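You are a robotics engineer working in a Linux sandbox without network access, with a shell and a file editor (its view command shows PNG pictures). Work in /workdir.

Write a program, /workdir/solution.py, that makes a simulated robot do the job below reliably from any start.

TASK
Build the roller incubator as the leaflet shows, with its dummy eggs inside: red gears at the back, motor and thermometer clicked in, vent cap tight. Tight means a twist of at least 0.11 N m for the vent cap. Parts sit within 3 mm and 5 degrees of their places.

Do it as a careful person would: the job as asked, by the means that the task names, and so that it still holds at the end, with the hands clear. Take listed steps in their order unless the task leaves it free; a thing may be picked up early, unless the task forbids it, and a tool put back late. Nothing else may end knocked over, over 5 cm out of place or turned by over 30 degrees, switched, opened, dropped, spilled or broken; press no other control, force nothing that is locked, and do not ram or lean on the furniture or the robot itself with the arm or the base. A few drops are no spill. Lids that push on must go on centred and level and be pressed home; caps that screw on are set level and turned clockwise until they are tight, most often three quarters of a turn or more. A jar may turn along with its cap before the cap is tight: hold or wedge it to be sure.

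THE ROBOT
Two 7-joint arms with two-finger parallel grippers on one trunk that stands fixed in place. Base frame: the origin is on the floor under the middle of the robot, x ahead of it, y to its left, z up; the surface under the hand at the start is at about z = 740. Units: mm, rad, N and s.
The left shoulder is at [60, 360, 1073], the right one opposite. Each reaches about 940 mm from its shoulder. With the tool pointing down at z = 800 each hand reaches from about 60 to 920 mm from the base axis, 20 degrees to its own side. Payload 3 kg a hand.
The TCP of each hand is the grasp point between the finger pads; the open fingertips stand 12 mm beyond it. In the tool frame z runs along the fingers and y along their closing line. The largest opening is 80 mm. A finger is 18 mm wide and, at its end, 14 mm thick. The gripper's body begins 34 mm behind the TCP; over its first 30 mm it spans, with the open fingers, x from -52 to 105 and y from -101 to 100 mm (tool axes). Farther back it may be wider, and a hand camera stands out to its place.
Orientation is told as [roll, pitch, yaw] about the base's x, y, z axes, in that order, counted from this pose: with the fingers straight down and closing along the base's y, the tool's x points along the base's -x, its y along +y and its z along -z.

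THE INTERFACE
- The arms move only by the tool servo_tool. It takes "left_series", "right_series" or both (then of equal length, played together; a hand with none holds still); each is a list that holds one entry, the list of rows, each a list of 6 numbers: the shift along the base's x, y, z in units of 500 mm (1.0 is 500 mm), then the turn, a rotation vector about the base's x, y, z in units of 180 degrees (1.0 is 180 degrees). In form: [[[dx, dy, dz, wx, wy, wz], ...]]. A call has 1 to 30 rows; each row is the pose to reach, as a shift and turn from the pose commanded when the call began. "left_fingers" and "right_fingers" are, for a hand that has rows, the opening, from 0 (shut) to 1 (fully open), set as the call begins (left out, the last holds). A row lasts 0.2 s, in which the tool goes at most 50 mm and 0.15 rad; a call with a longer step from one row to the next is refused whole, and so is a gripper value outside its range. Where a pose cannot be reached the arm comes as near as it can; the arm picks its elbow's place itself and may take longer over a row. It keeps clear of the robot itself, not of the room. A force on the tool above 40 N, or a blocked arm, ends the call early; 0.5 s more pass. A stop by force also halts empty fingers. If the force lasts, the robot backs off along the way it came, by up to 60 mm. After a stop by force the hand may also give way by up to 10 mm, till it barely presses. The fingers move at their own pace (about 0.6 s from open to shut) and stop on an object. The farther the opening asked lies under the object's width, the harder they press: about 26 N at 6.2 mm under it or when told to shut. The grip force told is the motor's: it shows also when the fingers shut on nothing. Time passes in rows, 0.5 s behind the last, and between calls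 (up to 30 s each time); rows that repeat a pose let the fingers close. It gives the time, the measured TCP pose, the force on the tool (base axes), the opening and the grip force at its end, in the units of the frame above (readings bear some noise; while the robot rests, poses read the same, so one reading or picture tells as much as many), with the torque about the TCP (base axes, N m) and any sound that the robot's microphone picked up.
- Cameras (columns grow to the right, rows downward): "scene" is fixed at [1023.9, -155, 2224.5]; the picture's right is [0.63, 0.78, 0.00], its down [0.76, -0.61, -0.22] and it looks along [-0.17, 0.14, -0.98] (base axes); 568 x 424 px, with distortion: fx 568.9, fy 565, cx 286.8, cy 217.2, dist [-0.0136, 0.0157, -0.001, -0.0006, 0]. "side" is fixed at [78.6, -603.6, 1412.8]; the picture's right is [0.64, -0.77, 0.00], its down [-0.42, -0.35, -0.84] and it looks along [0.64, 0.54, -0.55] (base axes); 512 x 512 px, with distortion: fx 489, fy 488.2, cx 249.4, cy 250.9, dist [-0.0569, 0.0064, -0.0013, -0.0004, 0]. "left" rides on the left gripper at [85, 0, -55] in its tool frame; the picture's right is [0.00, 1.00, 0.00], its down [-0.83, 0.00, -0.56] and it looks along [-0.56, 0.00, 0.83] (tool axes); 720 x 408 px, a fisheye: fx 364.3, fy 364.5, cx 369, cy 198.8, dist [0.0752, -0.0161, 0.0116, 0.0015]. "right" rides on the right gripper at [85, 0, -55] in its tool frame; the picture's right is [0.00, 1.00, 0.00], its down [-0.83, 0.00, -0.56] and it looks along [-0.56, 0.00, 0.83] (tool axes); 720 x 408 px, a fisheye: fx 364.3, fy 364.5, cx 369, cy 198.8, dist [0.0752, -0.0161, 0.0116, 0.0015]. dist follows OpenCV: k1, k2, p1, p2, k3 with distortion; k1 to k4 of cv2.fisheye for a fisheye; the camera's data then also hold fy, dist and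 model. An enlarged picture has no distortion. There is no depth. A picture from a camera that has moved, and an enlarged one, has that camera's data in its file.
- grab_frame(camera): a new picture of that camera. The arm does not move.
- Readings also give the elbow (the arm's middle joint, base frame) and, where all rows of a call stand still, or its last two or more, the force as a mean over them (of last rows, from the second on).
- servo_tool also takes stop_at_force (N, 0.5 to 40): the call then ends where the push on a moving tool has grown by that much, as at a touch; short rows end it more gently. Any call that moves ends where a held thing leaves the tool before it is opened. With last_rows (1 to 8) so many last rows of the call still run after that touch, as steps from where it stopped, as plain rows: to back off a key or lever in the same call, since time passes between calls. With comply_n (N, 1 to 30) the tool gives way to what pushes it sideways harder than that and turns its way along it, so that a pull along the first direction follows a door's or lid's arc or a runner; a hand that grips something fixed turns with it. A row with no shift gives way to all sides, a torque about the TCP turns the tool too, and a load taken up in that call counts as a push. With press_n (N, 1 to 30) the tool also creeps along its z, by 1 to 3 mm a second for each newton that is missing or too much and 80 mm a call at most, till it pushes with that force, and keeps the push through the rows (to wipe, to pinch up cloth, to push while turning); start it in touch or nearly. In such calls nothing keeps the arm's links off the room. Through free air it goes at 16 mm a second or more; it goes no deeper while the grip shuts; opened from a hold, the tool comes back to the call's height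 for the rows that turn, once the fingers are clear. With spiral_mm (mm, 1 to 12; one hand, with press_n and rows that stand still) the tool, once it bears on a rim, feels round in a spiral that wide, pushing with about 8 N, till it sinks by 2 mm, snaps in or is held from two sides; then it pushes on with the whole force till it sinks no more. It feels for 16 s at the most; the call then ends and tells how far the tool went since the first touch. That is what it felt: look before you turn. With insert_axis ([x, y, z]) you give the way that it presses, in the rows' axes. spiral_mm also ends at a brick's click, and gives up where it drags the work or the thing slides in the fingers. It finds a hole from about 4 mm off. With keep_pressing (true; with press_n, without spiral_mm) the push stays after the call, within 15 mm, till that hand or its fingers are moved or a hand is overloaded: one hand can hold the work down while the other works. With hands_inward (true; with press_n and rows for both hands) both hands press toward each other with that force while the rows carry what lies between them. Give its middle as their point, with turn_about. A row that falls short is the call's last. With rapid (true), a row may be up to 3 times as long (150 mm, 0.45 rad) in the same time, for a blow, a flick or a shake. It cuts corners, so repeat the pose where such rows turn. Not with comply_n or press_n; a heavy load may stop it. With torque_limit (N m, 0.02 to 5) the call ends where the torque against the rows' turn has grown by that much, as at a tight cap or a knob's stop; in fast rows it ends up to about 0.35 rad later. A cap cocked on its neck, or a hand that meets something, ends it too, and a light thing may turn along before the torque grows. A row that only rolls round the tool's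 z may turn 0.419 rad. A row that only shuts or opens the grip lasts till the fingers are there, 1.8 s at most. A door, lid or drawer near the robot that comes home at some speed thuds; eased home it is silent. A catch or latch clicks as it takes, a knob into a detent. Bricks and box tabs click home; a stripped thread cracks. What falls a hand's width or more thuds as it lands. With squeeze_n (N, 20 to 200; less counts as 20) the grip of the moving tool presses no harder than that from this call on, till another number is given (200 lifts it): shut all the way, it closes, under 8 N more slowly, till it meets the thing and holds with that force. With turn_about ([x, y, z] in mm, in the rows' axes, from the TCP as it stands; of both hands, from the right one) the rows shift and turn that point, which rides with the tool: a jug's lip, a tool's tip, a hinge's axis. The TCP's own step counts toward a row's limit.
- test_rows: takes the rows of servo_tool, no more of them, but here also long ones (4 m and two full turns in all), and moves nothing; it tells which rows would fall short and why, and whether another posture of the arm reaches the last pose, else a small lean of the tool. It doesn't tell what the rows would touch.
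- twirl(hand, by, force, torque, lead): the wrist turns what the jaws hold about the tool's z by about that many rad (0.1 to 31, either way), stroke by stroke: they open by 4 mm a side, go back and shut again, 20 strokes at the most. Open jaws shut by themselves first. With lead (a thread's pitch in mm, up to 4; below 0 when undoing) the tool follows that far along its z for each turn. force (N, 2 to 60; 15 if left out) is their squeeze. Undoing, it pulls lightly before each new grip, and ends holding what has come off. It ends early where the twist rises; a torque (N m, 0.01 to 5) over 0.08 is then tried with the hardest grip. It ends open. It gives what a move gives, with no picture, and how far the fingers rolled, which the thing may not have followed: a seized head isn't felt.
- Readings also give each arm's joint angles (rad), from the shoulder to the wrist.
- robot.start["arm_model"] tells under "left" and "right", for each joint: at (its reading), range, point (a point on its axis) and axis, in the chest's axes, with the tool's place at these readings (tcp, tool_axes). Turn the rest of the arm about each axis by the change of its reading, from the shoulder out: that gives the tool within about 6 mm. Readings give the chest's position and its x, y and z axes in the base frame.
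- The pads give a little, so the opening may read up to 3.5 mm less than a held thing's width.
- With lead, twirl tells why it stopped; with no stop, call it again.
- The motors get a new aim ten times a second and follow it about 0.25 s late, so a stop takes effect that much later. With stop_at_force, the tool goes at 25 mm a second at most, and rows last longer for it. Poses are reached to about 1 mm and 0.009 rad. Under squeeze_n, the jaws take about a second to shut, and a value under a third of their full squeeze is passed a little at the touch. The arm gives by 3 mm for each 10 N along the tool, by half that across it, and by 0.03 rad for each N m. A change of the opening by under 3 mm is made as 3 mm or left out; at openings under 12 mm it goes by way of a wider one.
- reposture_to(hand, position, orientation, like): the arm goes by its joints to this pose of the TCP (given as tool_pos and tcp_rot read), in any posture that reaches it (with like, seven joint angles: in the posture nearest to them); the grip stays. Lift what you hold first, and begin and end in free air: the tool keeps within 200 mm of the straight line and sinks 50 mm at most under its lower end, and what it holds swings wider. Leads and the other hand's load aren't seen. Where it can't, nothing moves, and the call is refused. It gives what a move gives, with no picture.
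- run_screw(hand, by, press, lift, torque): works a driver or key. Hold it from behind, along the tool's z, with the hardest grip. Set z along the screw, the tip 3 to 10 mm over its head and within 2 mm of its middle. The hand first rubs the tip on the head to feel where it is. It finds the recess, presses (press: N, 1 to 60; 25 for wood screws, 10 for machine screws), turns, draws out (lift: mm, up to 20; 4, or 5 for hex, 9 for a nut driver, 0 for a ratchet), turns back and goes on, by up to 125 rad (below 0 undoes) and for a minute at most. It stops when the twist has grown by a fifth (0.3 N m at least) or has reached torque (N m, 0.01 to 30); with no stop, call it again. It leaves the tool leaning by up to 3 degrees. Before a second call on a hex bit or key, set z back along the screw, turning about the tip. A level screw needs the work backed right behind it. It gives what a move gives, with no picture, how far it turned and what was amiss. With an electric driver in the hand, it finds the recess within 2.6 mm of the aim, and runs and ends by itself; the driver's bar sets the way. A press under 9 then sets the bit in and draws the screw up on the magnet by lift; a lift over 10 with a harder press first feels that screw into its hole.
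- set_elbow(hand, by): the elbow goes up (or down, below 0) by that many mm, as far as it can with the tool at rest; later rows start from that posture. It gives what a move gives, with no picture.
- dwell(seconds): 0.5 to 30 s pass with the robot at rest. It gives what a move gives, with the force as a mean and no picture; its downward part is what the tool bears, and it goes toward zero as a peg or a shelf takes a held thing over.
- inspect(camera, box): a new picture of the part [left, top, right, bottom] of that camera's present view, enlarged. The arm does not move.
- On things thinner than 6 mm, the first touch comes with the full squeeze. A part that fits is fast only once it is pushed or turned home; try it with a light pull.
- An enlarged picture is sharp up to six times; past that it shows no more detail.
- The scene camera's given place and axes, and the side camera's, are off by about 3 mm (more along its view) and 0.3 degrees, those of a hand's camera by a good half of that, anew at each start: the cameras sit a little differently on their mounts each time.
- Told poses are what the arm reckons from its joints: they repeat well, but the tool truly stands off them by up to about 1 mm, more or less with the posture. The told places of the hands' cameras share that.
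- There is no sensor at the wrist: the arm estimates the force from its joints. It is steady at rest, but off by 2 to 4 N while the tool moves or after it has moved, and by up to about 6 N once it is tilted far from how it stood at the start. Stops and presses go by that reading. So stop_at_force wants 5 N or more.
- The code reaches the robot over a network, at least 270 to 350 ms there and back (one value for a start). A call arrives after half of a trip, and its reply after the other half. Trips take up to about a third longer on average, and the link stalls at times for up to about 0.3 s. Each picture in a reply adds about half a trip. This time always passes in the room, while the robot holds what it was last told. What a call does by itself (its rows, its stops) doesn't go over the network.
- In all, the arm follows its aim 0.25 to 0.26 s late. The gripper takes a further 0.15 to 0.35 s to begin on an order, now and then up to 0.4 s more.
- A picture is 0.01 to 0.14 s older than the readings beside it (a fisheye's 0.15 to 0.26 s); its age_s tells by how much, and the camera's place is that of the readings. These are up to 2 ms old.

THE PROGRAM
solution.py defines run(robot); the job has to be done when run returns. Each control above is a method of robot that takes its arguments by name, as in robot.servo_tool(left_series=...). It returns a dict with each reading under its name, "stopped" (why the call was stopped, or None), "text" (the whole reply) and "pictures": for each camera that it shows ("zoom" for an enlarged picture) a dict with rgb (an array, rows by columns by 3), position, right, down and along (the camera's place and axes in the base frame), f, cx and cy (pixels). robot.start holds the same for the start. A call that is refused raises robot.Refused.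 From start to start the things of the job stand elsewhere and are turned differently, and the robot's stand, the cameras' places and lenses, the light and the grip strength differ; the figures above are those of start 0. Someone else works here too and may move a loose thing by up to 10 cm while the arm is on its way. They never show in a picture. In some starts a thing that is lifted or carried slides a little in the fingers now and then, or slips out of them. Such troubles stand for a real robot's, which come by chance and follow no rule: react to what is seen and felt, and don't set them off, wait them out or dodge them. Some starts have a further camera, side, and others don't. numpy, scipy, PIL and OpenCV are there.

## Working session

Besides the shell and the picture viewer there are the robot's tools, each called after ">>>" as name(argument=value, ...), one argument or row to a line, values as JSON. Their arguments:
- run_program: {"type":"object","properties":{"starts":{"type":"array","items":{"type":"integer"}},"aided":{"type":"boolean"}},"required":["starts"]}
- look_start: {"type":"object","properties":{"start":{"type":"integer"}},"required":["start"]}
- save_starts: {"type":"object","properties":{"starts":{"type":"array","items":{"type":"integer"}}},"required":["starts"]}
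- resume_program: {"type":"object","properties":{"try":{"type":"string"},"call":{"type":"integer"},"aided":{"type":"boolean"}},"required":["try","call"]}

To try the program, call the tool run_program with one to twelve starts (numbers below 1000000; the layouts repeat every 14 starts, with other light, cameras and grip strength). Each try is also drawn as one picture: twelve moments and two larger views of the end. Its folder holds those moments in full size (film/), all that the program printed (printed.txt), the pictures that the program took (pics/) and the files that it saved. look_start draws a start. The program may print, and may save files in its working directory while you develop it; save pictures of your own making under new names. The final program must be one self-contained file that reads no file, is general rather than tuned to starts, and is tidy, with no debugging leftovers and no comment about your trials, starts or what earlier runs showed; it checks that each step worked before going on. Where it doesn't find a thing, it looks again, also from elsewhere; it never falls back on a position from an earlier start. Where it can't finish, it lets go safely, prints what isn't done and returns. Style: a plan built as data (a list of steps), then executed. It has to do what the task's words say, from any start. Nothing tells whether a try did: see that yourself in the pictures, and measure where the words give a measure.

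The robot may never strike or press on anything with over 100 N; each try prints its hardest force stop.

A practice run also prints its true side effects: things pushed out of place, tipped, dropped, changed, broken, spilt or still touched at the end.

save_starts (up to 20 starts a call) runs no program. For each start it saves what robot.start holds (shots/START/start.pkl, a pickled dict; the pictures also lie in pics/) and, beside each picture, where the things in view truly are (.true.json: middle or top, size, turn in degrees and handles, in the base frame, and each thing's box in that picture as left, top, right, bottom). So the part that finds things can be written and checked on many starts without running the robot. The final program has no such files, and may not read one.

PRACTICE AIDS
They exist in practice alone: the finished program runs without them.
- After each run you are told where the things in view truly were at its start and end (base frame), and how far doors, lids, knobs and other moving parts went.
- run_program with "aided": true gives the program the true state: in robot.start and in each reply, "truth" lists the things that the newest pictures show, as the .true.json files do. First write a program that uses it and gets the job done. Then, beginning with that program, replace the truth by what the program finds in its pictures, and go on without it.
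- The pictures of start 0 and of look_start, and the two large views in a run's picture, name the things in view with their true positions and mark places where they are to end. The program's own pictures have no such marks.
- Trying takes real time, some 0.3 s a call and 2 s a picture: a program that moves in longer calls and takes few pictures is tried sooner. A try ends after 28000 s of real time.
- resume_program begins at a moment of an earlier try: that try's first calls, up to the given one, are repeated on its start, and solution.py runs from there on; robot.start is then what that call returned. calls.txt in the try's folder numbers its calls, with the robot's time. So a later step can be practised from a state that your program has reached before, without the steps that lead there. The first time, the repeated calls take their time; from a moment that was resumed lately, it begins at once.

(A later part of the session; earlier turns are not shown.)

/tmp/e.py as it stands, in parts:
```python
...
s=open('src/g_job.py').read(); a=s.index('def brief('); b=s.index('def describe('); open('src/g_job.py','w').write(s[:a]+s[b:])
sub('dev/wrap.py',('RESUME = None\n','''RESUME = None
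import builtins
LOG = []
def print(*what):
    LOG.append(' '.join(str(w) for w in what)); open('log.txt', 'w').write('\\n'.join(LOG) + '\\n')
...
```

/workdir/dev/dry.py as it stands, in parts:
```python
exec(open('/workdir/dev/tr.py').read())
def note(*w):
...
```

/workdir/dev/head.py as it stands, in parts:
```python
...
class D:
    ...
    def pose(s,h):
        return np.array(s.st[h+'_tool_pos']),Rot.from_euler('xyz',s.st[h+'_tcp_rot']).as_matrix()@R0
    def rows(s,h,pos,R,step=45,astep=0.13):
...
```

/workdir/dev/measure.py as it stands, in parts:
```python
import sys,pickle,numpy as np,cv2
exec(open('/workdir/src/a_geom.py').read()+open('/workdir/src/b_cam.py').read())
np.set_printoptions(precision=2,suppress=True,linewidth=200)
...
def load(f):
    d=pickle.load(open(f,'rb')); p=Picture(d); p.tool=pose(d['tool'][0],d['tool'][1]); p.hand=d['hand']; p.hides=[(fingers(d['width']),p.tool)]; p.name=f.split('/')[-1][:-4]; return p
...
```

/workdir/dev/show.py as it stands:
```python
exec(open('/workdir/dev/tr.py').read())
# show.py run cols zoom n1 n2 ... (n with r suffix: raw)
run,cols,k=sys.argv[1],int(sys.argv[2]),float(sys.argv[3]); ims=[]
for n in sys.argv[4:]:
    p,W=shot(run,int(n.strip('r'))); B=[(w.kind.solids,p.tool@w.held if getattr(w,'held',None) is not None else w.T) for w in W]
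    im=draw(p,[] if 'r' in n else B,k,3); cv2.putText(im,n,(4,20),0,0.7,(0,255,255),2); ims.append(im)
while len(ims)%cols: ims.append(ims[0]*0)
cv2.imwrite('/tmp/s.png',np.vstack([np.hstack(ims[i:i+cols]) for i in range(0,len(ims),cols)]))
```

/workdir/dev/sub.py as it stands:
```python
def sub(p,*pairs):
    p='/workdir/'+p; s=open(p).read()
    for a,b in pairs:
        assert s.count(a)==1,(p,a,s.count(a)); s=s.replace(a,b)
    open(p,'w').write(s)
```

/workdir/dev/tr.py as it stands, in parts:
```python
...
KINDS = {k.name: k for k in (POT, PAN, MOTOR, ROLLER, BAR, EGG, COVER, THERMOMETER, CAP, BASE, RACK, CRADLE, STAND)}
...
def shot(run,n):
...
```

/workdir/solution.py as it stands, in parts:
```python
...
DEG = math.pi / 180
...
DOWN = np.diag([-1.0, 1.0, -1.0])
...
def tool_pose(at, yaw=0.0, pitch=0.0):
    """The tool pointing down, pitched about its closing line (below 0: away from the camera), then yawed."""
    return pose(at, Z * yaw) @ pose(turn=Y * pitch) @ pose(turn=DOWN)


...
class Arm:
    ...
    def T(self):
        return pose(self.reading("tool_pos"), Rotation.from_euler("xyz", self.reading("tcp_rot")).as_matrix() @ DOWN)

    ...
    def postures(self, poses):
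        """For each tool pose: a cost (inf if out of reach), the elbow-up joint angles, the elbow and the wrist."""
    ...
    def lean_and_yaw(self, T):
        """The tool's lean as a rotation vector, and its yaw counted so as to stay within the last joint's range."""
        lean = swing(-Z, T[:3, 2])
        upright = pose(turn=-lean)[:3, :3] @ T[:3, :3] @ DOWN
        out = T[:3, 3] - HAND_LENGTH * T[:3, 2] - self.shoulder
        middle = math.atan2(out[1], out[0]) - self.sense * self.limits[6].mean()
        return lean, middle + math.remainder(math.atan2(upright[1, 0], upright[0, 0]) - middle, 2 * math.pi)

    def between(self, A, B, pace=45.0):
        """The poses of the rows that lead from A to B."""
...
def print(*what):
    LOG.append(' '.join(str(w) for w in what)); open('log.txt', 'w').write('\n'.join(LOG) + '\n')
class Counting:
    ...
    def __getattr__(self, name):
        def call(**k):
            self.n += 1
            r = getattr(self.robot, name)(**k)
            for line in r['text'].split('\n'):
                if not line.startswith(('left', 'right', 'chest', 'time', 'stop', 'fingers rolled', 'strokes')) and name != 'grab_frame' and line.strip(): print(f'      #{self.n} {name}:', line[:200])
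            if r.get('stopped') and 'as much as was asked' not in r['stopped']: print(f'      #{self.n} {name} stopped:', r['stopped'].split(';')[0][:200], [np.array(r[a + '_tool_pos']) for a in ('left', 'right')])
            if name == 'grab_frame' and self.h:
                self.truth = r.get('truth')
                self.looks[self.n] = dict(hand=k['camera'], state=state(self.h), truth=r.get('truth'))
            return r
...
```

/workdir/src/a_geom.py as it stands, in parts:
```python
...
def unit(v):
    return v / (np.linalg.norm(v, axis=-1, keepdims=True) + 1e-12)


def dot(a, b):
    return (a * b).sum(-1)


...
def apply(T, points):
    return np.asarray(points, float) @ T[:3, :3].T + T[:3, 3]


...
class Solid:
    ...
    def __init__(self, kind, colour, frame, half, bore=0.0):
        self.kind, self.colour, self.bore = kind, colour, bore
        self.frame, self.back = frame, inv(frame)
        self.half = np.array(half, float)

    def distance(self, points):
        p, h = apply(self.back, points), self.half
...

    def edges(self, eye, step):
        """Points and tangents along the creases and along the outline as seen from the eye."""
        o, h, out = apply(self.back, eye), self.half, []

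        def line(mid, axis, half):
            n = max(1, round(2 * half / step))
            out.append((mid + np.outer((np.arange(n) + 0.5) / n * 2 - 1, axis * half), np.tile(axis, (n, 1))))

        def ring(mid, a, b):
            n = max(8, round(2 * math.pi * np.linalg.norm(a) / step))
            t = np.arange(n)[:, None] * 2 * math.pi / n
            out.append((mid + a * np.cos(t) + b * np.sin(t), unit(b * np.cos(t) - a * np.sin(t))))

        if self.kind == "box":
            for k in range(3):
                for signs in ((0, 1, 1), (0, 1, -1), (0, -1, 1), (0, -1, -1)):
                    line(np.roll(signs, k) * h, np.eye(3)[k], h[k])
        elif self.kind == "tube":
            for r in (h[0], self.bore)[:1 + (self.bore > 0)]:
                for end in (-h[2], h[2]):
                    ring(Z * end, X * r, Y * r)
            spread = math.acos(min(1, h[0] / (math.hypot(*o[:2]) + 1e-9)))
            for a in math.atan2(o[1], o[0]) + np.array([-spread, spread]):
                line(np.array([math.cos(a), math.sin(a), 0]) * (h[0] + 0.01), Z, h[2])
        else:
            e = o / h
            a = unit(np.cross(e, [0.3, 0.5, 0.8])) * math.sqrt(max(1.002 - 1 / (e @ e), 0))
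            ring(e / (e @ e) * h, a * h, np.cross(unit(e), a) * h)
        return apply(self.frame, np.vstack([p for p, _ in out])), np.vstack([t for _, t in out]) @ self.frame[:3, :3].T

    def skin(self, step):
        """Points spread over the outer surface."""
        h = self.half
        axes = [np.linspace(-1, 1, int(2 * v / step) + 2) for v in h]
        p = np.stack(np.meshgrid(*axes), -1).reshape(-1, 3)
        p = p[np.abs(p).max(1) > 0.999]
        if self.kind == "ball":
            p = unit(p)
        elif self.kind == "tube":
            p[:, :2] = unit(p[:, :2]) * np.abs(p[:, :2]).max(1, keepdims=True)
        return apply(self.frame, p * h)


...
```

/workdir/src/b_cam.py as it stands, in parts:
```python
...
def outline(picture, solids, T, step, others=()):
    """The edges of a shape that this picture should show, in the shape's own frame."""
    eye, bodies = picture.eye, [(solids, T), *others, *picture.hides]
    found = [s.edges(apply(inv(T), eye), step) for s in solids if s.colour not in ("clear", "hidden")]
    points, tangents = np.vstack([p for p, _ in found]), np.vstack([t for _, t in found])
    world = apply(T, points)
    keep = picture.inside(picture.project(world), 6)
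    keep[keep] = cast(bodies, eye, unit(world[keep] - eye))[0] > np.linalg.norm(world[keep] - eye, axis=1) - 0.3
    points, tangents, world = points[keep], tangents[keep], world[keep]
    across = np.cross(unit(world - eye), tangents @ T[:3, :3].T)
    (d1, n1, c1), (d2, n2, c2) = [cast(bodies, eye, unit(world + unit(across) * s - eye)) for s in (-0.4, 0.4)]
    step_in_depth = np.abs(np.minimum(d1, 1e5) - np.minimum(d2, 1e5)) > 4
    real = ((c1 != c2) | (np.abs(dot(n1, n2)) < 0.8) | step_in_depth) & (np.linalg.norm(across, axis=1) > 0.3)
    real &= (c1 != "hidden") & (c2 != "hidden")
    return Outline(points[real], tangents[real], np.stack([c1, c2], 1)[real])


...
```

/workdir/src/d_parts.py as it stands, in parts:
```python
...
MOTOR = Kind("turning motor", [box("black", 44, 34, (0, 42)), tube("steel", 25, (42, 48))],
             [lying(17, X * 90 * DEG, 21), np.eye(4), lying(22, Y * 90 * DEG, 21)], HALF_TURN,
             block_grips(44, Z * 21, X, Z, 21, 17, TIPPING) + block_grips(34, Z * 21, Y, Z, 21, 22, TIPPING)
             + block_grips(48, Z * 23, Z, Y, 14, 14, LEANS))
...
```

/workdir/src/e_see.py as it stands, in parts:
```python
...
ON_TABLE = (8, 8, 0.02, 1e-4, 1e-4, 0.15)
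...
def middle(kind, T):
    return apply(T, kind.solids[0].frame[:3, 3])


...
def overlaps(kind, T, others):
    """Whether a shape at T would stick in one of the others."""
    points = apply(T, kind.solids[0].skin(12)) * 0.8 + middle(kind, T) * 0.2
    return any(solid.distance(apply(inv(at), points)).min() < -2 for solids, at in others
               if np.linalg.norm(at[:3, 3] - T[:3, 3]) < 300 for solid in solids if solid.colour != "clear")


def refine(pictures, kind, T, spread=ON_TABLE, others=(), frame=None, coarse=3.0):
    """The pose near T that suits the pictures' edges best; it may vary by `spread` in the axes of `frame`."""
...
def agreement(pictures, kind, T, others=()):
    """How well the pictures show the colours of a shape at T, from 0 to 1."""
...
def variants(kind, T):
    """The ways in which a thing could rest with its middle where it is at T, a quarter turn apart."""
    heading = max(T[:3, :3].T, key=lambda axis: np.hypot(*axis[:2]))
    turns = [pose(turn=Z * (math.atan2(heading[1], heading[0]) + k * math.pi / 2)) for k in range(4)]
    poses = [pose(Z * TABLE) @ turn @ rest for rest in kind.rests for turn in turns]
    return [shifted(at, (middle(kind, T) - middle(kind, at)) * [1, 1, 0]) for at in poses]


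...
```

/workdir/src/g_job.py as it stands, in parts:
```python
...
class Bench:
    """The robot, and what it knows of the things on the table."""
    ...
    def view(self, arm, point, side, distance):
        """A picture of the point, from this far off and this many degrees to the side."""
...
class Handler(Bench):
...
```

```bash
cd /workdir && export OMP_NUM_THREADS=1 OPENBLAS_NUM_THREADS=1 && cat > /tmp/t8.py <<'E'
exec(open('/workdir/dev/tr.py').read())
d=pickle.load(open('/workdir/shots/0/start.pkl','rb'))
class R: 
    start=d; Refused=Exception
h=Handler(R)
def put(a,T):
    h.readings[a.name+'_tool_pos']=T[:3,3]; h.readings[a.name+'_tcp_rot']=Rotation.from_matrix(T[:3,:3]@DOWN).as_euler('xyz')
put(h.arms[0],tool_pose((480,400,1100))); put(h.arms[1],tool_pose((660,-200,1080),0,10*DEG))
def go(s,*T,**k):
    C=[s.T,*T]
    for A,B in zip(C,C[1:]):
        P=np.array(s.between(A,B)); c,q,_,w=s.postures(P)
        print(B[:3,3],np.array(s.lean_and_yaw(B)[0])/DEG,round(s.lean_and_yaw(B)[1]/DEG),len(P),c, np.linalg.norm(w-s.shoulder,axis=1).max().round())
    put(s,T[-1])
Arm.go=go; Bench.look=lambda s,a:None
for arm in h.arms[::-1]:
  for side,far in ((-55, 300), (0, 220), (55, 300)): print(arm.name,side); h.view(arm,np.array([763,45,790.]),side,far)
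E
python3 /tmp/t8.py; diff <(sed -n '/def travel/,/def look/p' runs/013_start5/solution.py) <(sed -n '/def travel/,/def look/p' src/g_job.py)
```

```text
right -55
[ 703.57   72.76 1080.  ] [ 2.12  4.53 -0.  ] -25 7 [0.   0.   0.   0.   0.3  0.96  inf] 730.0
[703.57  72.76 990.17] [ 2.12  4.53 -0.  ] -25 2 [ inf 0.96] 718.0
right 0
[720.55  20.52 990.17] [ 2.5  -4.33  0.  ] 30 10 [0.81 0.67 0.53 0.39 0.25 0.11 0.   0.   0.   0.  ] 704.0
[720.55  20.52 913.57] [ 2.5  -4.33  0.  ] 30 2 [0. 0.] 661.0
right 55
[757.24 -20.34 990.17] [-4.98  0.44  0.  ] 85 10 [0.   0.   0.   0.   0.06 0.23 0.41 0.58 0.77 0.95] 709.0
left -55
[ 480. -400. 1100.] [ 0. -0.  0.] 0 15 [0.07 0.   0.   0.   0.   0.   0.   0.   0.   0.   0.   0.   0.01 0.09 0.16] 682.0
[ 750.63  109.42 1100.  ] [ 4.91  0.94 -0.  ] -79 14 [0.06 0.   0.   0.   0.   0.   0.   0.   0.   0.   0.   0.   0.   0.58] 698.0
[750.63 109.42 990.17] [ 4.91  0.94 -0.  ] -79 3 [0.2 0.  0. ] 686.0
left 0
[738.54  55.96 990.17] [ 2.04  4.56 -0.  ] -24 10 [0.   0.   0.   0.   0.   0.   0.03 0.09 0.15 0.21] 686.0
[738.54  55.96 920.2 ] [ 2.04  4.56 -0.  ] -24 2 [0.02 0.  ] 681.0
left 55
[706.7   11.34 990.17] [-2.57  4.29  0.  ] 31 10 [0. 0. 0. 0. 0. 0. 0. 0. 0. 0.] 675.0
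9c9
<         """Go up, over all that is in the way, and down to the target; load is a held thing."""
---
>         """Go to the target over all that is in the way; a load (a held thing) is carried no higher than need be."""
14c14
<             points, lowest = np.vstack([points, apply(load.hold.T, skin(load.kind, 8))]), TABLE
---
>             points, lowest = np.vstack([HAND, finger_points(arm.width), apply(load.hold.T, skin(load.kind, 8))]), TABLE
17,20c17,27
<             corners = [start, *[shifted(T, -X * pull) for T in (start, target) if pull], target]
<             flat = [shifted(T, -Z * T[2, 3]) for T in corners]
<             path = np.array([flat[0]] + [T for A, B in zip(flat, flat[1:]) for T in arm.between(A, B, 20)])
<             height = max(18 - relief.clearance(path, points, 14).min(), lowest)
---
>             bends = [shifted(T, -Z * T[2, 3]) for T in (start, *[shifted(T, -X * pull) for T in (start, target) if pull], target)]
>             legs = [arm.between(A, B, 20) for A, B in zip(bends, bends[1:])]
>             path = np.array([bends[0]] + sum(legs, []))
>             need = np.maximum(20 - relief.clearance(path, points, 14), lowest)
>             height, corners, ends = start[2, 3], [], np.cumsum([len(leg) for leg in legs])
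>             for i, T in enumerate(path):
>                 if i in ends or (i and need[i:i + 2].max() > height):
>                     corners.append(shifted(T, Z * height))
>                 if need[i:i + 2].max() > height:
>                     height = need[i:i + 6].max() if load else need.max()
>                     corners.append(shifted(T, Z * height))
22,23c29,33
<             ways.append((height + pull / 2 + 30 * missed, [shifted(T, Z * max(height - T[2, 3], 0)) for T in corners]))
<         arm.go(*min(ways, key=lambda way: way[0])[1], target, opening=opening)
---
>             ways.append((max(height, need.max()) + pull * (2 if load else 0.5) + 30 * missed, corners))
>         corners = min(ways, key=lambda way: way[0])[1]
>         if target[2, 3] > corners[-1][2, 3] and not load:
>             corners.pop()
>         arm.go(*corners, target, opening=opening)
```

View /workdir/runs/014_start0/film/11_24s.png

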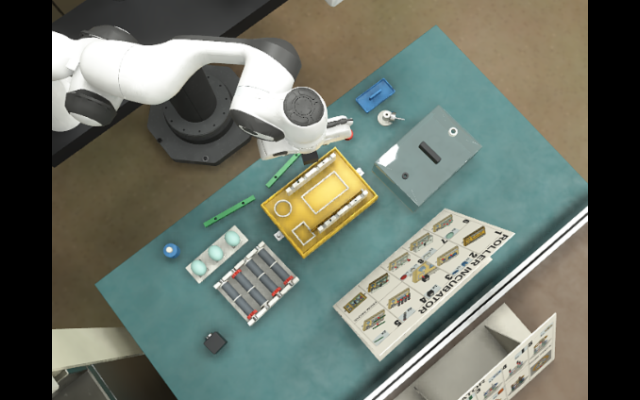

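```bash
cd /workdir && sed -n '/== 12/,$p' runs/014_start7/log.txt | cut -c1-170 | head -90; grep -n "early" -A8 runs/014_start7/log.txt | head -30
```

```text
== 12 call 287 t=600 real=693
 287 incubator cover l40>40 w70 [7]
 290   sees incubator cover 0.66 [ 2.6  2.3 -0. ] 0.0
Trying again, as the fingers met something on their way to the incubator cover.
 301 find incubator cover 0.62 [928.6 505.6 740. ] [0. 0. 1.]
 301 incubator cover l30>30 w70 [7]
 303   sees incubator cover 0.68 [ 3.2  1.8 -0. ] 0.0
 307   grip False [0.4 0.7 0.5] 70.0 70 [-2.  -0.2 -0.2]
 312   in hand 102 0.67 [0. 0. 0.] 0.0
 312    TRUE-est [-0.3  2.3  0.1] yaw -90.0 tilt 0
 312   site 0.0 [0. 0. 0.]
 314   set True [0.2 0.1 7.4] [-0.5 -2.1 -5.1] 70.0
 316   in hand 102 0.59 [0.2 0.  0.3] 0.0
 316    TRUE-est [-0.6  2.7 -0.8] yaw -90.0 tilt 0
 316   site 0.0 [0. 0. 0.]
 318   set True [-0.1 -1.1  6.1] [-0.4 -1.7 -5.3] 70.0
 320   in hand 102 0.63 [0.2 0.  0.3] 0.3
 320    TRUE-est [-0.3  2.2 -0.4] yaw -90.0 tilt 0
 320   site 0.0 [0. 0. 0.]
 322   set True [0.  0.1 7.4] [-1.4 -2.6 -4.5] 70.0
 324   in hand 102 0.62 [0. 0. 0.] 0.0
 324    TRUE-est [ 0.1  2.7 -1.2] yaw -90.0 tilt 0
 324   site 0.0 [0. 0. 0.]
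 326   set True [ 0.6 -0.1  6.1] [-1.5 -1.6 -5.3] 70.0
 328   in hand 102 0.58 [0.2 0.  0.3] 0.6
 328    TRUE-est [ 0.4  3.4 -0.8] yaw -90.0 tilt 1
 328   site 0.0 [0. 0. 0.]
 330   set True [-0.1 -0.4  6. ] [-1.4 -1.4 -3.3] 70.0
 332   in hand 102 0.56 [-0.2  0.  -0.3] 0.0
 332    TRUE-est [-0.3  3.8 -0.9] yaw -90.0 tilt 1
 332   site 0.0 [0. 0. 0.]
 334   set True [ 0.  -0.1  5.3] [-1.3 -0.2 -4.1] 70.0
 336   in hand 102 0.58 [0.2 0.  0.3] 0.0
 336    TRUE-est [ 0.1  4.5 -0.6] yaw -90.0 tilt 2
 336   site 0.0 [0. 0. 0.]
 338   set True [0.  0.1 7.6] [-0.2 -0.9 -6.1] 70.0
 340   in hand 102 0.58 [0. 0. 0.] 0.6
 340    TRUE-est [ 0.2  2.2 -0.4] yaw -90.0 tilt 1
 340   site 0.0 [0. 0. 0.]
 342   set True [ 0.7 -0.4  7.4] [-1.4 -0.7 -3.7] 70.0
Trying again, as the incubator cover won't go in.
 346   in hand 102 0.61 [0. 0. 0.] -0.3
 346    TRUE-est [-2.9 -0.7  0.1] yaw 22.0 tilt 0
 348   set True [ 1.  -0.6  0.1] [-2.8  1.6 -3.2] 70.0
 353   sees incubator cover 0.67 [ 1.2 -0.3 -0. ] 0.2
 353 incubator cover l40>40 w70 [7]
 355   sees incubator cover 0.65 [ 0.3  0.1 -0. ] 0.1
Trying again, as the fingers met something on their way to the incubator cover.
 366 find incubator cover 0.61 [930.1 505.6 740. ] [0. 0. 1.]
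Traceback (most recent call last):
  File "solution.py", line 1393, in make
    elif self.pick(thing, move):
         ~~~~~~~~~^^^^^^^^^^^^^
  File "solution.py", line 1299, in pick
    raise Trouble(f"the fingers met something on their way to the {thing.kind.name}")
<run_path>.Trouble: the fingers met something on their way to the incubator cover

During handling of the above exception, another exception occurred:

Traceback (most recent call last):
  File "solution.py", line 1519, in call
    r = getattr(self.robot, name)(**k)
Refused: it found no way there; nothing moved

During handling of the above exception, another exception occurred:

Traceback (most recent call last):
  File "solution.py", line 1178, in glide
    arm.go(*corners, target, opening=opening)
    ~~~~~~^^^^^^^^^^^^^^^^^^^^^^^^^^^^^^^^^^^
  File "solution.py", line 482, in go
    self.reposture(pose(np.maximum(target[:3, 3], [0, -1e3, self.T[2, 3]]), target[:3, :3]))
    ~~~~~~~~~~~~~~^^^^^^^^^^^^^^^^^^^^^^^^^^^^^^^^^^^^^^^^^^^^^^^^^^^^^^^^^^^^^^^^^^^^^^^^^^
  File "solution.py", line 497, in reposture
    raise Trouble(f"the {self.name} arm can't change its posture: {refusal}")
<run_path>.Trouble: the left arm can't change its posture: it found no way there; nothing moved

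FAILED 12 378 Trouble("the left arm can't change its posture: it found no way there; nothing moved")
```

```bash
cd /workdir && sed -n '/== 2/,$p' runs/014_start8/log.txt | cut -c1-170 | head -40; echo ......; sed -n '/== 12/,$p' runs/014_start9/log.txt | cut -c1-170 | head -60
```

```text
== 2 call 72 t=170 real=298
  72 turning motor r35>-55 w44 [9] via [ 600. -200.]
  75   sees turning motor 0.7 [ 1.9 -0.4 -0. ] 1.9
  79   grip False [-0.   0.6 -0.3] 44.2 44 [-0.6 -0.9  0.6]
  84   in hand 92 0.59 [ 0.2  0.  -1. ] 0.0
  84    TRUE-est [0.8 0.3 0.8] yaw -105.0 tilt 1
  86   set True [ 0.8 -0.2 -0.6] [ 0.3 -2.1  1.8] 43.9
  91   sees turning motor 0.77 [ 1.  -0.3 -0. ] 0.1
  91 turning motor l10>10 w34 [4]
  95   sees turning motor 0.72 [ 1.4  0.3 -0. ] 1.8
  99   grip False [0.2 0.  0.5] 34.3 34 [-0.3 -0.1  0.4]
      #102 servo_tool stopped: stopped in row 3 (left hand): the held thing left the tool [array([ 601.2, -199.7,  840.6]), array([ 480. , -400. , 1100.2])]
Trying again, as the left arm was stopped: stopped in row 3 (left hand): the held thing left the tool; the commanded pose is now the measured one.
 111 find turning motor 0.73 [ 585.4 -151.2  757. ] [ 1.  -0.2 -0. ]
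 111 turning motor l0>0 w44 [12] via [660. 519.]
 114   sees turning motor 0.66 [ 0.3  1.4 -0. ] 0.5
 118   grip False [-0.5 -0.5  0.6] 47.8 44 [0.2 0.1 0.3]
Trying again, as the fingers missed the turning motor.
 127 find turning motor 0.7 [ 585.1 -152.5  757. ] [ 1.  -0.2  0. ]
 127 turning motor l0>0 w44 [12] via [660. 519.]
 130   sees turning motor 0.68 [ 0.3  1.  -0. ] 0.0
 134   grip False [ 0.5 -0.2 -0.4] 47.8 44 [-0.6  0.5 -0.2]
Trying again, as the fingers missed the turning motor.
 143 find turning motor 0.72 [ 584.9 -153.   757. ] [ 1.  -0.2 -0. ]
 143 turning motor l0>0 w44 [12] via [660. 519.]
 146   sees turning motor 0.73 [0.3 0.2 0. ] 0.9
 150   grip False [ 0.2 -0.4 -0.1] 47.6 44 [-0.2 -0.6 -1.2]
Trying again, as the fingers missed the turning motor.
 159 find turning motor 0.74 [ 584.4 -154.8  757. ] [ 1.  -0.2 -0. ]
 159 turning motor l0>0 w44 [12] via [660. 519.]
 162   sees turning motor 0.76 [0.4 1.  0. ] 0.2
 166   grip False [-0.3  0.3 -0.1] 47.8 44 [0.3 0.5 0.6]
Trying again, as the fingers missed the turning motor.
 175 find turning motor 0.71 [ 584.4 -155.4  757. ] [ 1.  -0.2  0. ]
 175 turning motor l0>0 w44 [12] via [660. 519.]
 178   sees turning motor 0.73 [0.2 0.8 0. ] 0.4
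 182   grip False [-0.  -0.4  0.2] 47.8 44 [-0.4 -0.6  0.7]
Trying again, as the fingers missed the turning motor.
 191 find turning motor 0.72 [ 584.1 -156.5  757. ] [ 1.  -0.2 -0. ]
 191 turning motor l0>0 w44 [12] via [660. 519.]
......
== 12 call 281 t=573 real=692
 281 incubator cover l10>10 w16 [3]
 284   sees incubator cover 0.76 [-0.3 -0.1 -0. ] 0.1
 288   grip False [-0.4  0.5 -0.6] 15.9 16 [-0.3 -0.5  1.9]
 293   in hand 207 0.86 [0. 0. 0.] 0.0
 293    TRUE-est [0.8 0.2 0.2] yaw -90.0 tilt 0
 293   site 0.0 [0. 0. 0.]
 295   set True [ 0.3 -0.3  0. ] [-1.4  2.2 -0.4] 15.9
 300   left True 0.74 [-0.  -0.3 -0.1] [0.  0.5 0.2]
 300    TRUE-est [ 1.  -0.1 -0.1] yaw -90.0 tilt 0
== 13 call 300 t=609 real=728
 300 stem thermometer l-60>30 w5 [10] via [660. 386.]
 303   sees stem thermometer 0.9 [ 0.8 -1.   0. ] 0.0
 307   grip False [ 0.6  0.3 -0.1] 4.1 5 [-0.4  1.   5.5]
 313    TRUE-est [ 0.1  1.1 -0.1] yaw 180.0 tilt 90
 315   set True [ 0.   0.6 -0.2] [-1.1  1.6  3.7] 4.1
 320   sees stem thermometer 0.24 [-3.5 -7.9 -0. ] 13.5
 324 find stem thermometer 0.68 [649.  387.2 754.4] [-0. -1. -0.]
 324 stem thermometer l-52>40 w32 [6]
 327   sees stem thermometer 0.72 [-0.6  0.4 -0. ] 1.3
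 331   grip False [0.  0.1 0.4] 30.4 32 [ 0.9 -0.5 -1.3]
 336   in hand 87 0.69 [0. 0. 0.] 0.0
 336    TRUE-est [-1.6  0.1  1. ] yaw -9.0 tilt 1
 336   site 0.63 [-0.5  0.6  0.2]
 338   set True [-0.2 -0.2 14.6] [ 0.2  1.9 -2.4] 30.4
 340   in hand 87 0.45 [0.2 0.  0.3] -4.3
 340    TRUE-est [-1.8  0.1  0.7] yaw -9.0 tilt 1
 340   site 0.38 [ 0.9 -2.  -0.2]
 342   set True [-0.  -0.5 23.3] [ 0.4  0.5 -1.2] 30.4
 344   in hand 87 0.41 [0.4 0.  0.5] -3.5
 344    TRUE-est [-1.9  0.7  0.4] yaw -9.0 tilt 1
 344   site 0.37 [-1.3 -2.6 -0.3]
 346   set True [-0.2 -1.6 22.8] [-0.4  0.8 -1.3] 30.4
 348   in hand 87 0.45 [-0.4  0.   3. ] 0.0
 348    TRUE-est [-2.   0.2  1.7] yaw -9.0 tilt 1
 348   site 0.26 [ 0.1 -0.9 -0. ]
 350   set True [ 0.7 -0.7 21.8] [ 1.3  1.4 -4.9] 30.4
 352   in hand 87 0.45 [-0.2  0.   2.3] -3.5
 352    TRUE-est [-3.3  0.4  1.1] yaw -9.0 tilt 4
 352   site 0.48 [0.1 2.6 0.4]
 354   set True [ 0.1  0.6 26. ] [0.4 1.9 1.7] 30.4
 356   in hand 87 0.56 [-0.3  0.   2.3] -3.5
 356    TRUE-est [-3.   0.3  0.5] yaw -9.0 tilt 1
 356   site 0.51 [-0.   1.5  0.2]
 358   set True [ 0.  -0.1 34.2] [-1.1  2.   0. ] 30.4
 360   in hand 87 0.53 [0.4 0.  0.5] -3.5
 360    TRUE-est [-1.4  0.5  0. ] yaw -9.0 tilt 0
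 360   site 0.52 [0.2 2.6 0.3]
 362   set True [-0.5 -0.4 35. ] [-0.7  0.9  0.9] 30.4
 364   in hand 87 0.59 [0.4 0.  0.5] -3.5
 364    TRUE-est [-1.4  0.1  0.3] yaw -9.0 tilt 1
 364   site 0.52 [-0.2  2.3  0.3]
 366   set True [ 0.7  0.3 26.7] [-0.2  1.7  1.5] 30.4
Trying again, as the stem thermometer won't go in.
 370   in hand 87 0.49 [0. 0. 0.] -3.5
 370    TRUE-est [-0.3 -0.5  1.8] yaw 156.0 tilt 94
 372   set True [-0.3 -1.   0.1] [-1.3 -0.3 -1.9] 30.4
 377   sees stem thermometer 0.75 [-0.5 -0.5  0. ] 0.6
 377 stem thermometer l-52>40 w32 [6]
 379   sees stem thermometer 0.71 [-0.1 -0.  -0. ] 0.1
```

```bash
cd /workdir && export OMP_NUM_THREADS=1 OPENBLAS_NUM_THREADS=1 && python3 dev/show.py 014_start7 2 1.3 290r 303 308 312r
```

```text
(no output)
```

View /tmp/s.png

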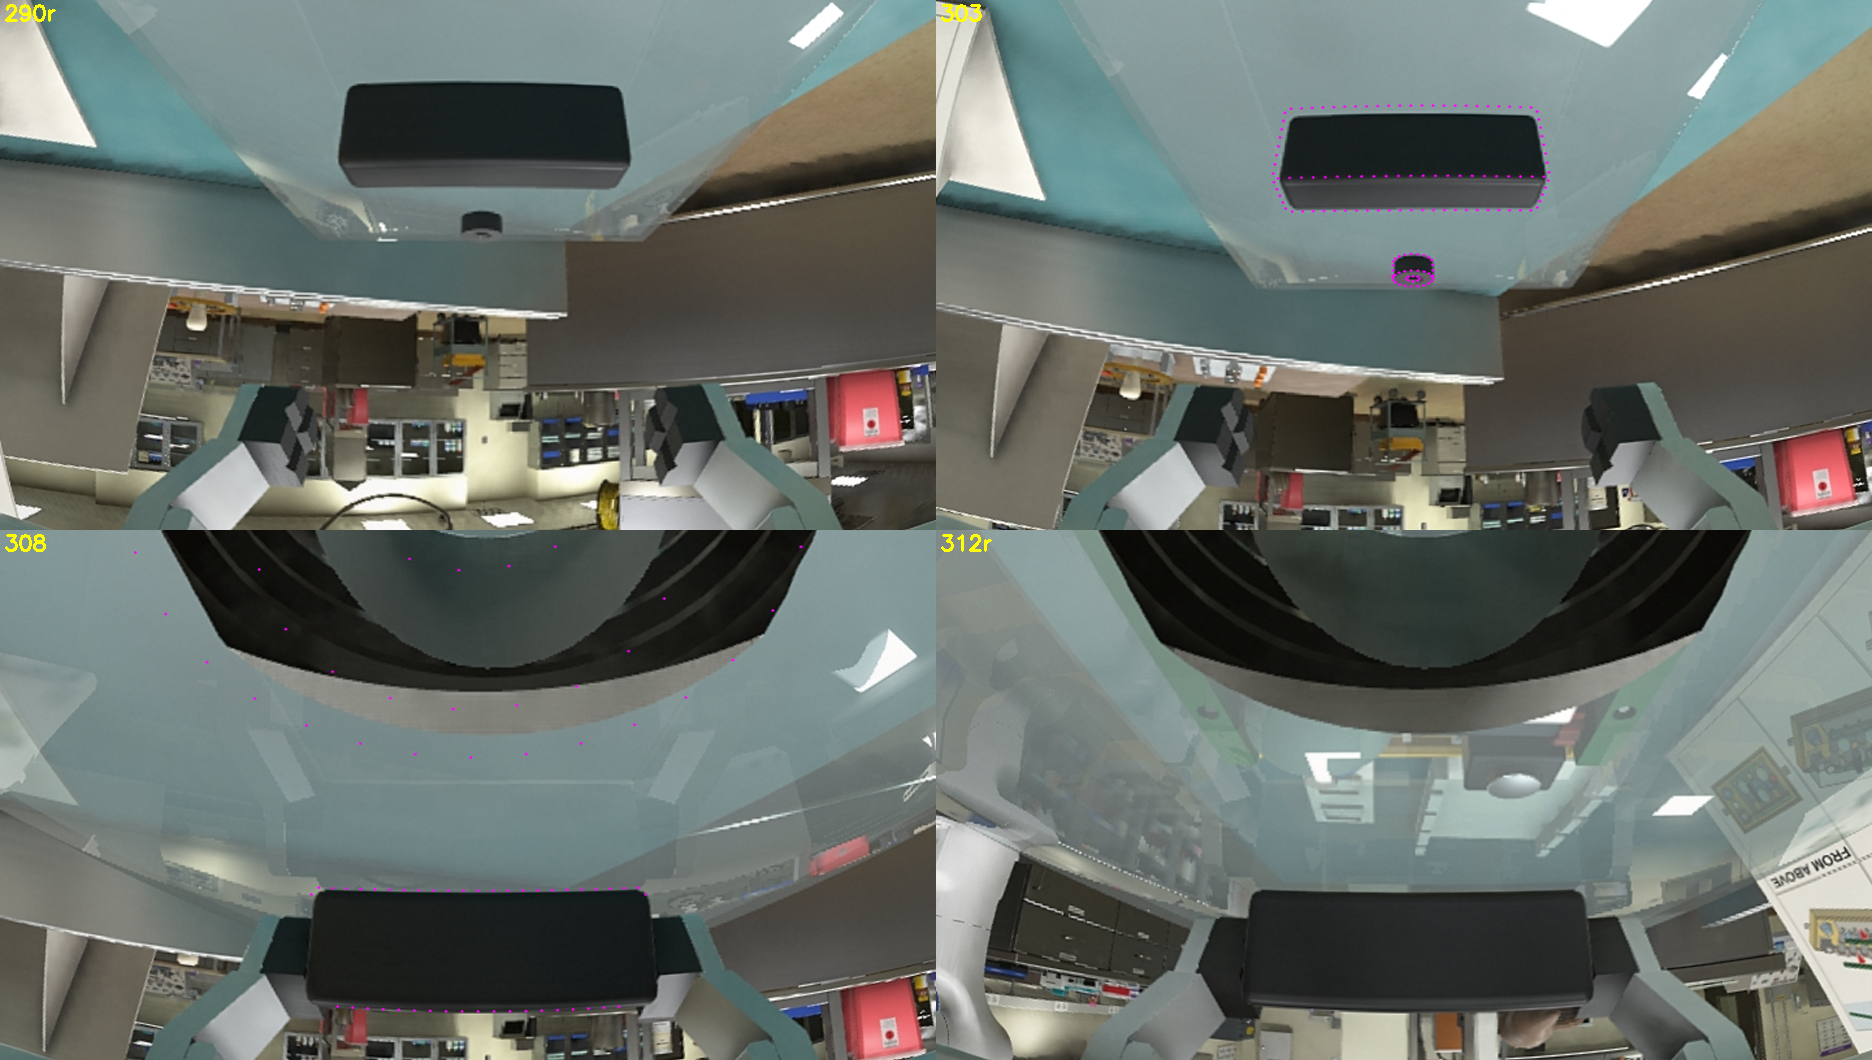

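```bash
cd /workdir && export OMP_NUM_THREADS=1 OPENBLAS_NUM_THREADS=1 && python3 - <<'E'
exec(open('/workdir/dev/tr.py').read())
L=pickle.load(open('runs/014_start8/looks.pkl','rb')); print([n for n in L if 95<n<130])
for n in (109,111,114):
  if n in L: print([o for o in L[n]['truth'] if 'motor' in o['name']])
E
python3 dev/show.py 014_start8 2 1.3 109r 111r 114 114r
```

```text
[100, 109, 111, 114, 125, 127]
[{'name': 'turning motor', 'centre': [607.0, -153.0, 757.0], 'size': [34.0, 44.0, 48.0], 'yaw': 80.0, 'tilt': 90, 'foot_top_z': [740.0, 774.0]}]
[{'name': 'turning motor', 'centre': [607.0, -153.0, 757.0], 'size': [34.0, 44.0, 48.0], 'yaw': 80.0, 'tilt': 90, 'foot_top_z': [740.0, 774.0]}]
[{'name': 'turning motor', 'centre': [607.0, -153.0, 757.0], 'size': [34.0, 44.0, 48.0], 'yaw': 80.0, 'tilt': 90, 'foot_top_z': [740.0, 774.0]}]
```

View /tmp/s.png

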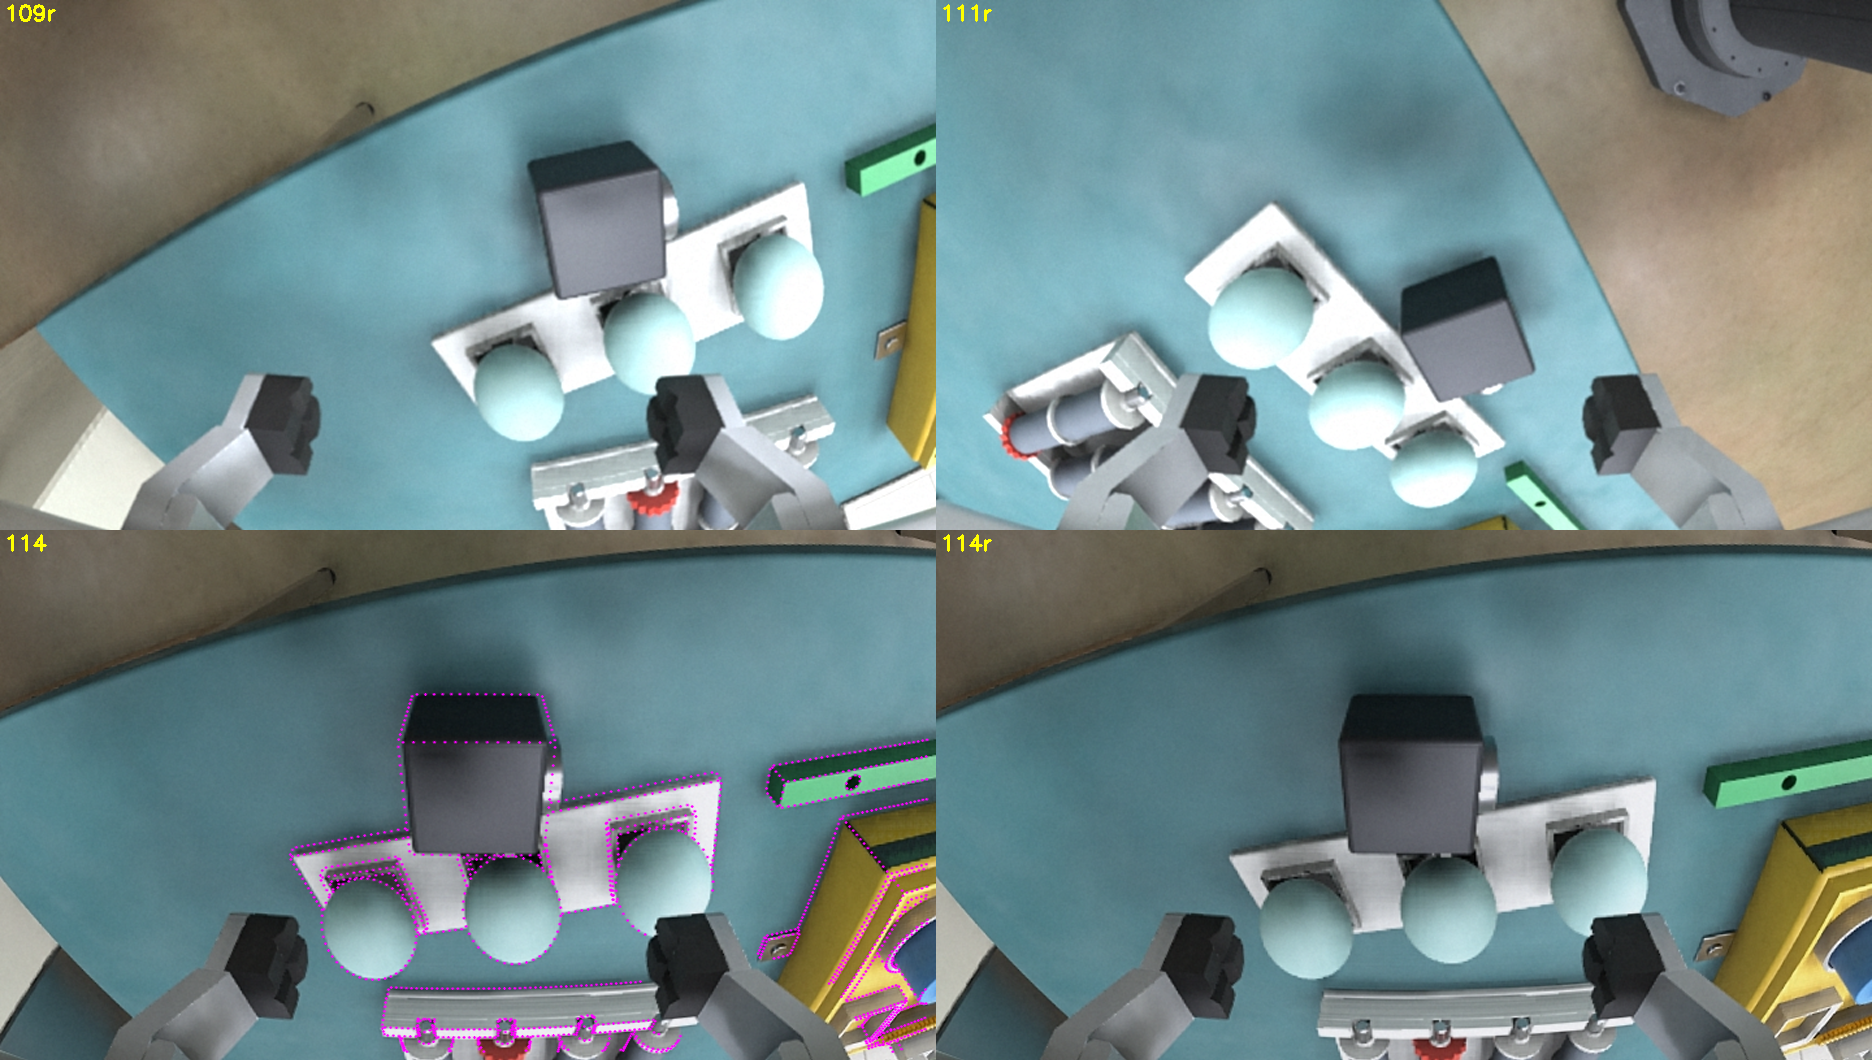

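```bash
cd /workdir && export OMP_NUM_THREADS=1 OPENBLAS_NUM_THREADS=1 && cat > /tmp/t9.py <<'E'
exec(open('/workdir/dev/tr.py').read())
P=[shot('014_start8',n)[0] for n in (109,111,114)]; W=shot('014_start8',114)[1]
m=[w for w in W if w.kind is MOTOR][0]; O=[w.body for w in W if w is not m]
for pics in (P[:2],P[2:],P):
  for T in variants(MOTOR,m.T)[:4]:
    s=refine(pics,MOTOR,T,ON_TABLE,O); a=agreement(pics,MOTOR,s.T,O); print(len(pics),s.T[:3,2],round(s.score,3),round(a,2),round(s.score**2/a,2),middle(MOTOR,s.T),overlaps(MOTOR,s.T,O))
E
python3 /tmp/t9.py
```

```text
2 [-0.17 -0.99 -0.  ] 0.491 0.55 0.44 [ 607.1  -156.3   757.01] False
2 [ 0.99 -0.17 -0.  ] 0.735 0.94 0.58 [ 606.14 -154.69  757.01] False
2 [0.16 0.99 0.  ] 0.691 0.95 0.51 [ 607.1  -156.12  757.01] False
2 [-0.99  0.17  0.  ] 0.476 0.48 0.47 [ 605.98 -154.78  757.01] False
1 [-0.17 -0.98 -0.  ] 0.589 0.68 0.51 [ 607.22 -154.73  757.  ] False
1 [ 0.98 -0.18  0.  ] 0.662 0.69 0.64 [ 606.37 -153.49  757.  ] False
1 [ 0.18  0.98 -0.  ] 0.741 0.96 0.57 [ 607.24 -154.98  756.99] False
1 [-0.98  0.18 -0.  ] 0.474 0.49 0.46 [ 606.24 -153.46  757.  ] False
3 [-0.17 -0.99 -0.  ] 0.497 0.56 0.44 [ 607.02 -156.17  757.  ] False
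3 [ 0.99 -0.17 -0.  ] 0.719 0.9 0.58 [ 606.39 -153.5   757.  ] False
3 [0.16 0.99 0.  ] 0.689 0.93 0.51 [ 607.07 -155.92  757.  ] False
3 [-0.99  0.17  0.  ] 0.439 0.43 0.44 [ 606.32 -153.52  757.  ] False
```

```bash
cd /workdir && export OMP_NUM_THREADS=1 OPENBLAS_NUM_THREADS=1 && cp -r src /workdir/src_014 && python3 - <<'E'
exec(open('/workdir/dev/sub.py').read())
s=open('src/a_geom.py').read()
a=s.index('    def edges(self, eye, step):'); b=s.index('    def skin(self, step):')
s=s[:a]+'''    def edges(self, eye, step):
        """Points and tangents along the creases and the outline as seen from the eye, and how the rounding shifts them."""
        o, h, out = apply(self.back, eye), self.half, []

        def line(mid, axis, half, faces=(0, 0)):
            n = max(1, round(2 * half / step))
            out.append(np.broadcast_arrays(mid + np.outer((np.arange(n) + 0.5) / n * 2 - 1, axis * half), axis, *faces))

        def ring(mid, u, v, faces=(0, 0)):
            n = max(8, round(2 * math.pi * np.linalg.norm(u) / step))
            t = np.arange(n)[:, None] * 2 * math.pi / n
            spokes = u * np.cos(t) + v * np.sin(t)
            out.append(np.broadcast_arrays(mid + spokes, unit(v * np.cos(t) - u * np.sin(t)), faces[0], unit(spokes) * faces[1]))

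        if self.kind == "box":
            for axis, a, b in ((X, Y, Z), (Y, Z, X), (Z, X, Y)):
                for faces in ((a, b), (a, -b), (-a, b), (-a, -b)):
                    line(sum(faces) * h, axis, axis @ h, faces)
        elif self.kind == "tube":
            for r, outward in ((h[0], 1), (self.bore, -1))[:1 + (self.bore > 0)]:
                for end in (-Z, Z):
                    ring(end * h, X * r, Y * r, (end, outward))
            spread = math.acos(min(1, h[0] / (math.hypot(*o[:2]) + 1e-9)))
            for a in math.atan2(o[1], o[0]) + np.array([-spread, spread]):
                line(np.array([math.cos(a), math.sin(a), 0]) * (h[0] + 0.01), Z, h[2])
        else:
            e = o / h
            u = unit(np.cross(e, [0.3, 0.5, 0.8])) * math.sqrt(max(1.002 - 1 / (e @ e), 0))
            ring(e / (e @ e) * h, u * h, np.cross(unit(e), u) * h)
        points, tangents, a, b = [np.vstack(column) for column in zip(*out)]
        view = np.stack([dot(o - points, b), dot(o - points, a)], 1)
        inward = self.rounding * (unit(np.where(view[:, :1] * view[:, 1:] > 0, 1, np.abs(view))) - 1)
        turn = self.frame[:3, :3].T
        return apply(self.frame, points), tangents @ turn, (a * inward[:, :1] + b * inward[:, 1:]) @ turn

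'''+s[b:]
open('src/a_geom.py','w').write(s)
sub('src/a_geom.py',('''        self.half = np.array(half, float)
''','''        self.half = np.array(half, float)
        self.rounding = 0.0
'''))
sub('src/b_cam.py',('''    points, tangents = np.vstack([p for p, _ in found]), np.vstack([t for _, t in found])
''','''    points, tangents, shifts = [np.vstack(column) for column in zip(*found)]
'''),('''    points, tangents, world = points[keep], tangents[keep], world[keep]''','''    points, tangents, world = (points + shifts)[keep], tangents[keep], world[keep]'''))
E
cat > /tmp/t10.py <<'E'
exec(open('/workdir/dev/tr.py').read())
import re
# pictures at which a thing was 'seen'
S={}
for run in ('014_start5','014_start11','014_start3','014_start7','014_start9','014_start8'):
    for l in open(f'runs/{run}/log.txt'):
        m=re.match(r'\s*(\d+)\s+sees ([a-z ]+) (0\.\d+)',l)
        if m and float(m[3])>0.6: S.setdefault(m[2],[]).append((run,int(m[1])))
for name,L in S.items():
    kind=KINDS[name]; D=[]
    for run,n in L[:: max(1,len(L)//7)]:
        p,W=shot(run,n); t=min([w for w in W if w.kind is kind],key=lambda w:np.linalg.norm(w.T[:3,3]-p.tool[:3,3])); D.append((p,t.T,[w.body for w in W if w is not t]))
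    out=[]
    for r in (0,0.5,1,1.5,2,2.5,3,4):
        for s in kind.solids: s.rounding=min(r,s.half.min()*0.6,(s.half[0]-s.bore)*0.3 if s.bore else 9)
        v=[]
        for p,T,O in D:
            s=refine([p],kind,T,ON_TABLE,O); v.append(s.score**2/agreement([p],kind,s.T,O))
        out.append(np.mean(v))
    print(name,len(D),np.round(out,3).tolist(),flush=True)
E
python3 /tmp/t10.py
```

```text
incubator cover 8 [0.536, 0.542, 0.558, 0.58, 0.616, 0.684, 0.72, 0.744]
wick pot 6 [0.712, 0.744, 0.76, 0.76, 0.74, 0.692, 0.64, 0.579]
water pan 6 [0.653, 0.633, 0.622, 0.623, 0.622, 0.622, 0.622, 0.622]
turning motor 9 [0.579, 0.603, 0.626, 0.645, 0.654, 0.658, 0.65, 0.613]
egg roller 8 [0.688, 0.684, 0.671, 0.667, 0.656, 0.648, 0.646, 0.642]
keeper bar 10 [0.824, 0.821, 0.802, 0.765, 0.746, 0.733, 0.719, 0.703]
dummy egg 8 [0.762, 0.762, 0.762, 0.762, 0.762, 0.762, 0.762, 0.762]
stem thermometer 9 [0.596, 0.603, 0.607, 0.601, 0.598, 0.593, 0.588, 0.563]
vent cap 5 [0.696, 0.778, 0.813, 0.824, 0.814, 0.78, 0.699, 0.585]
```

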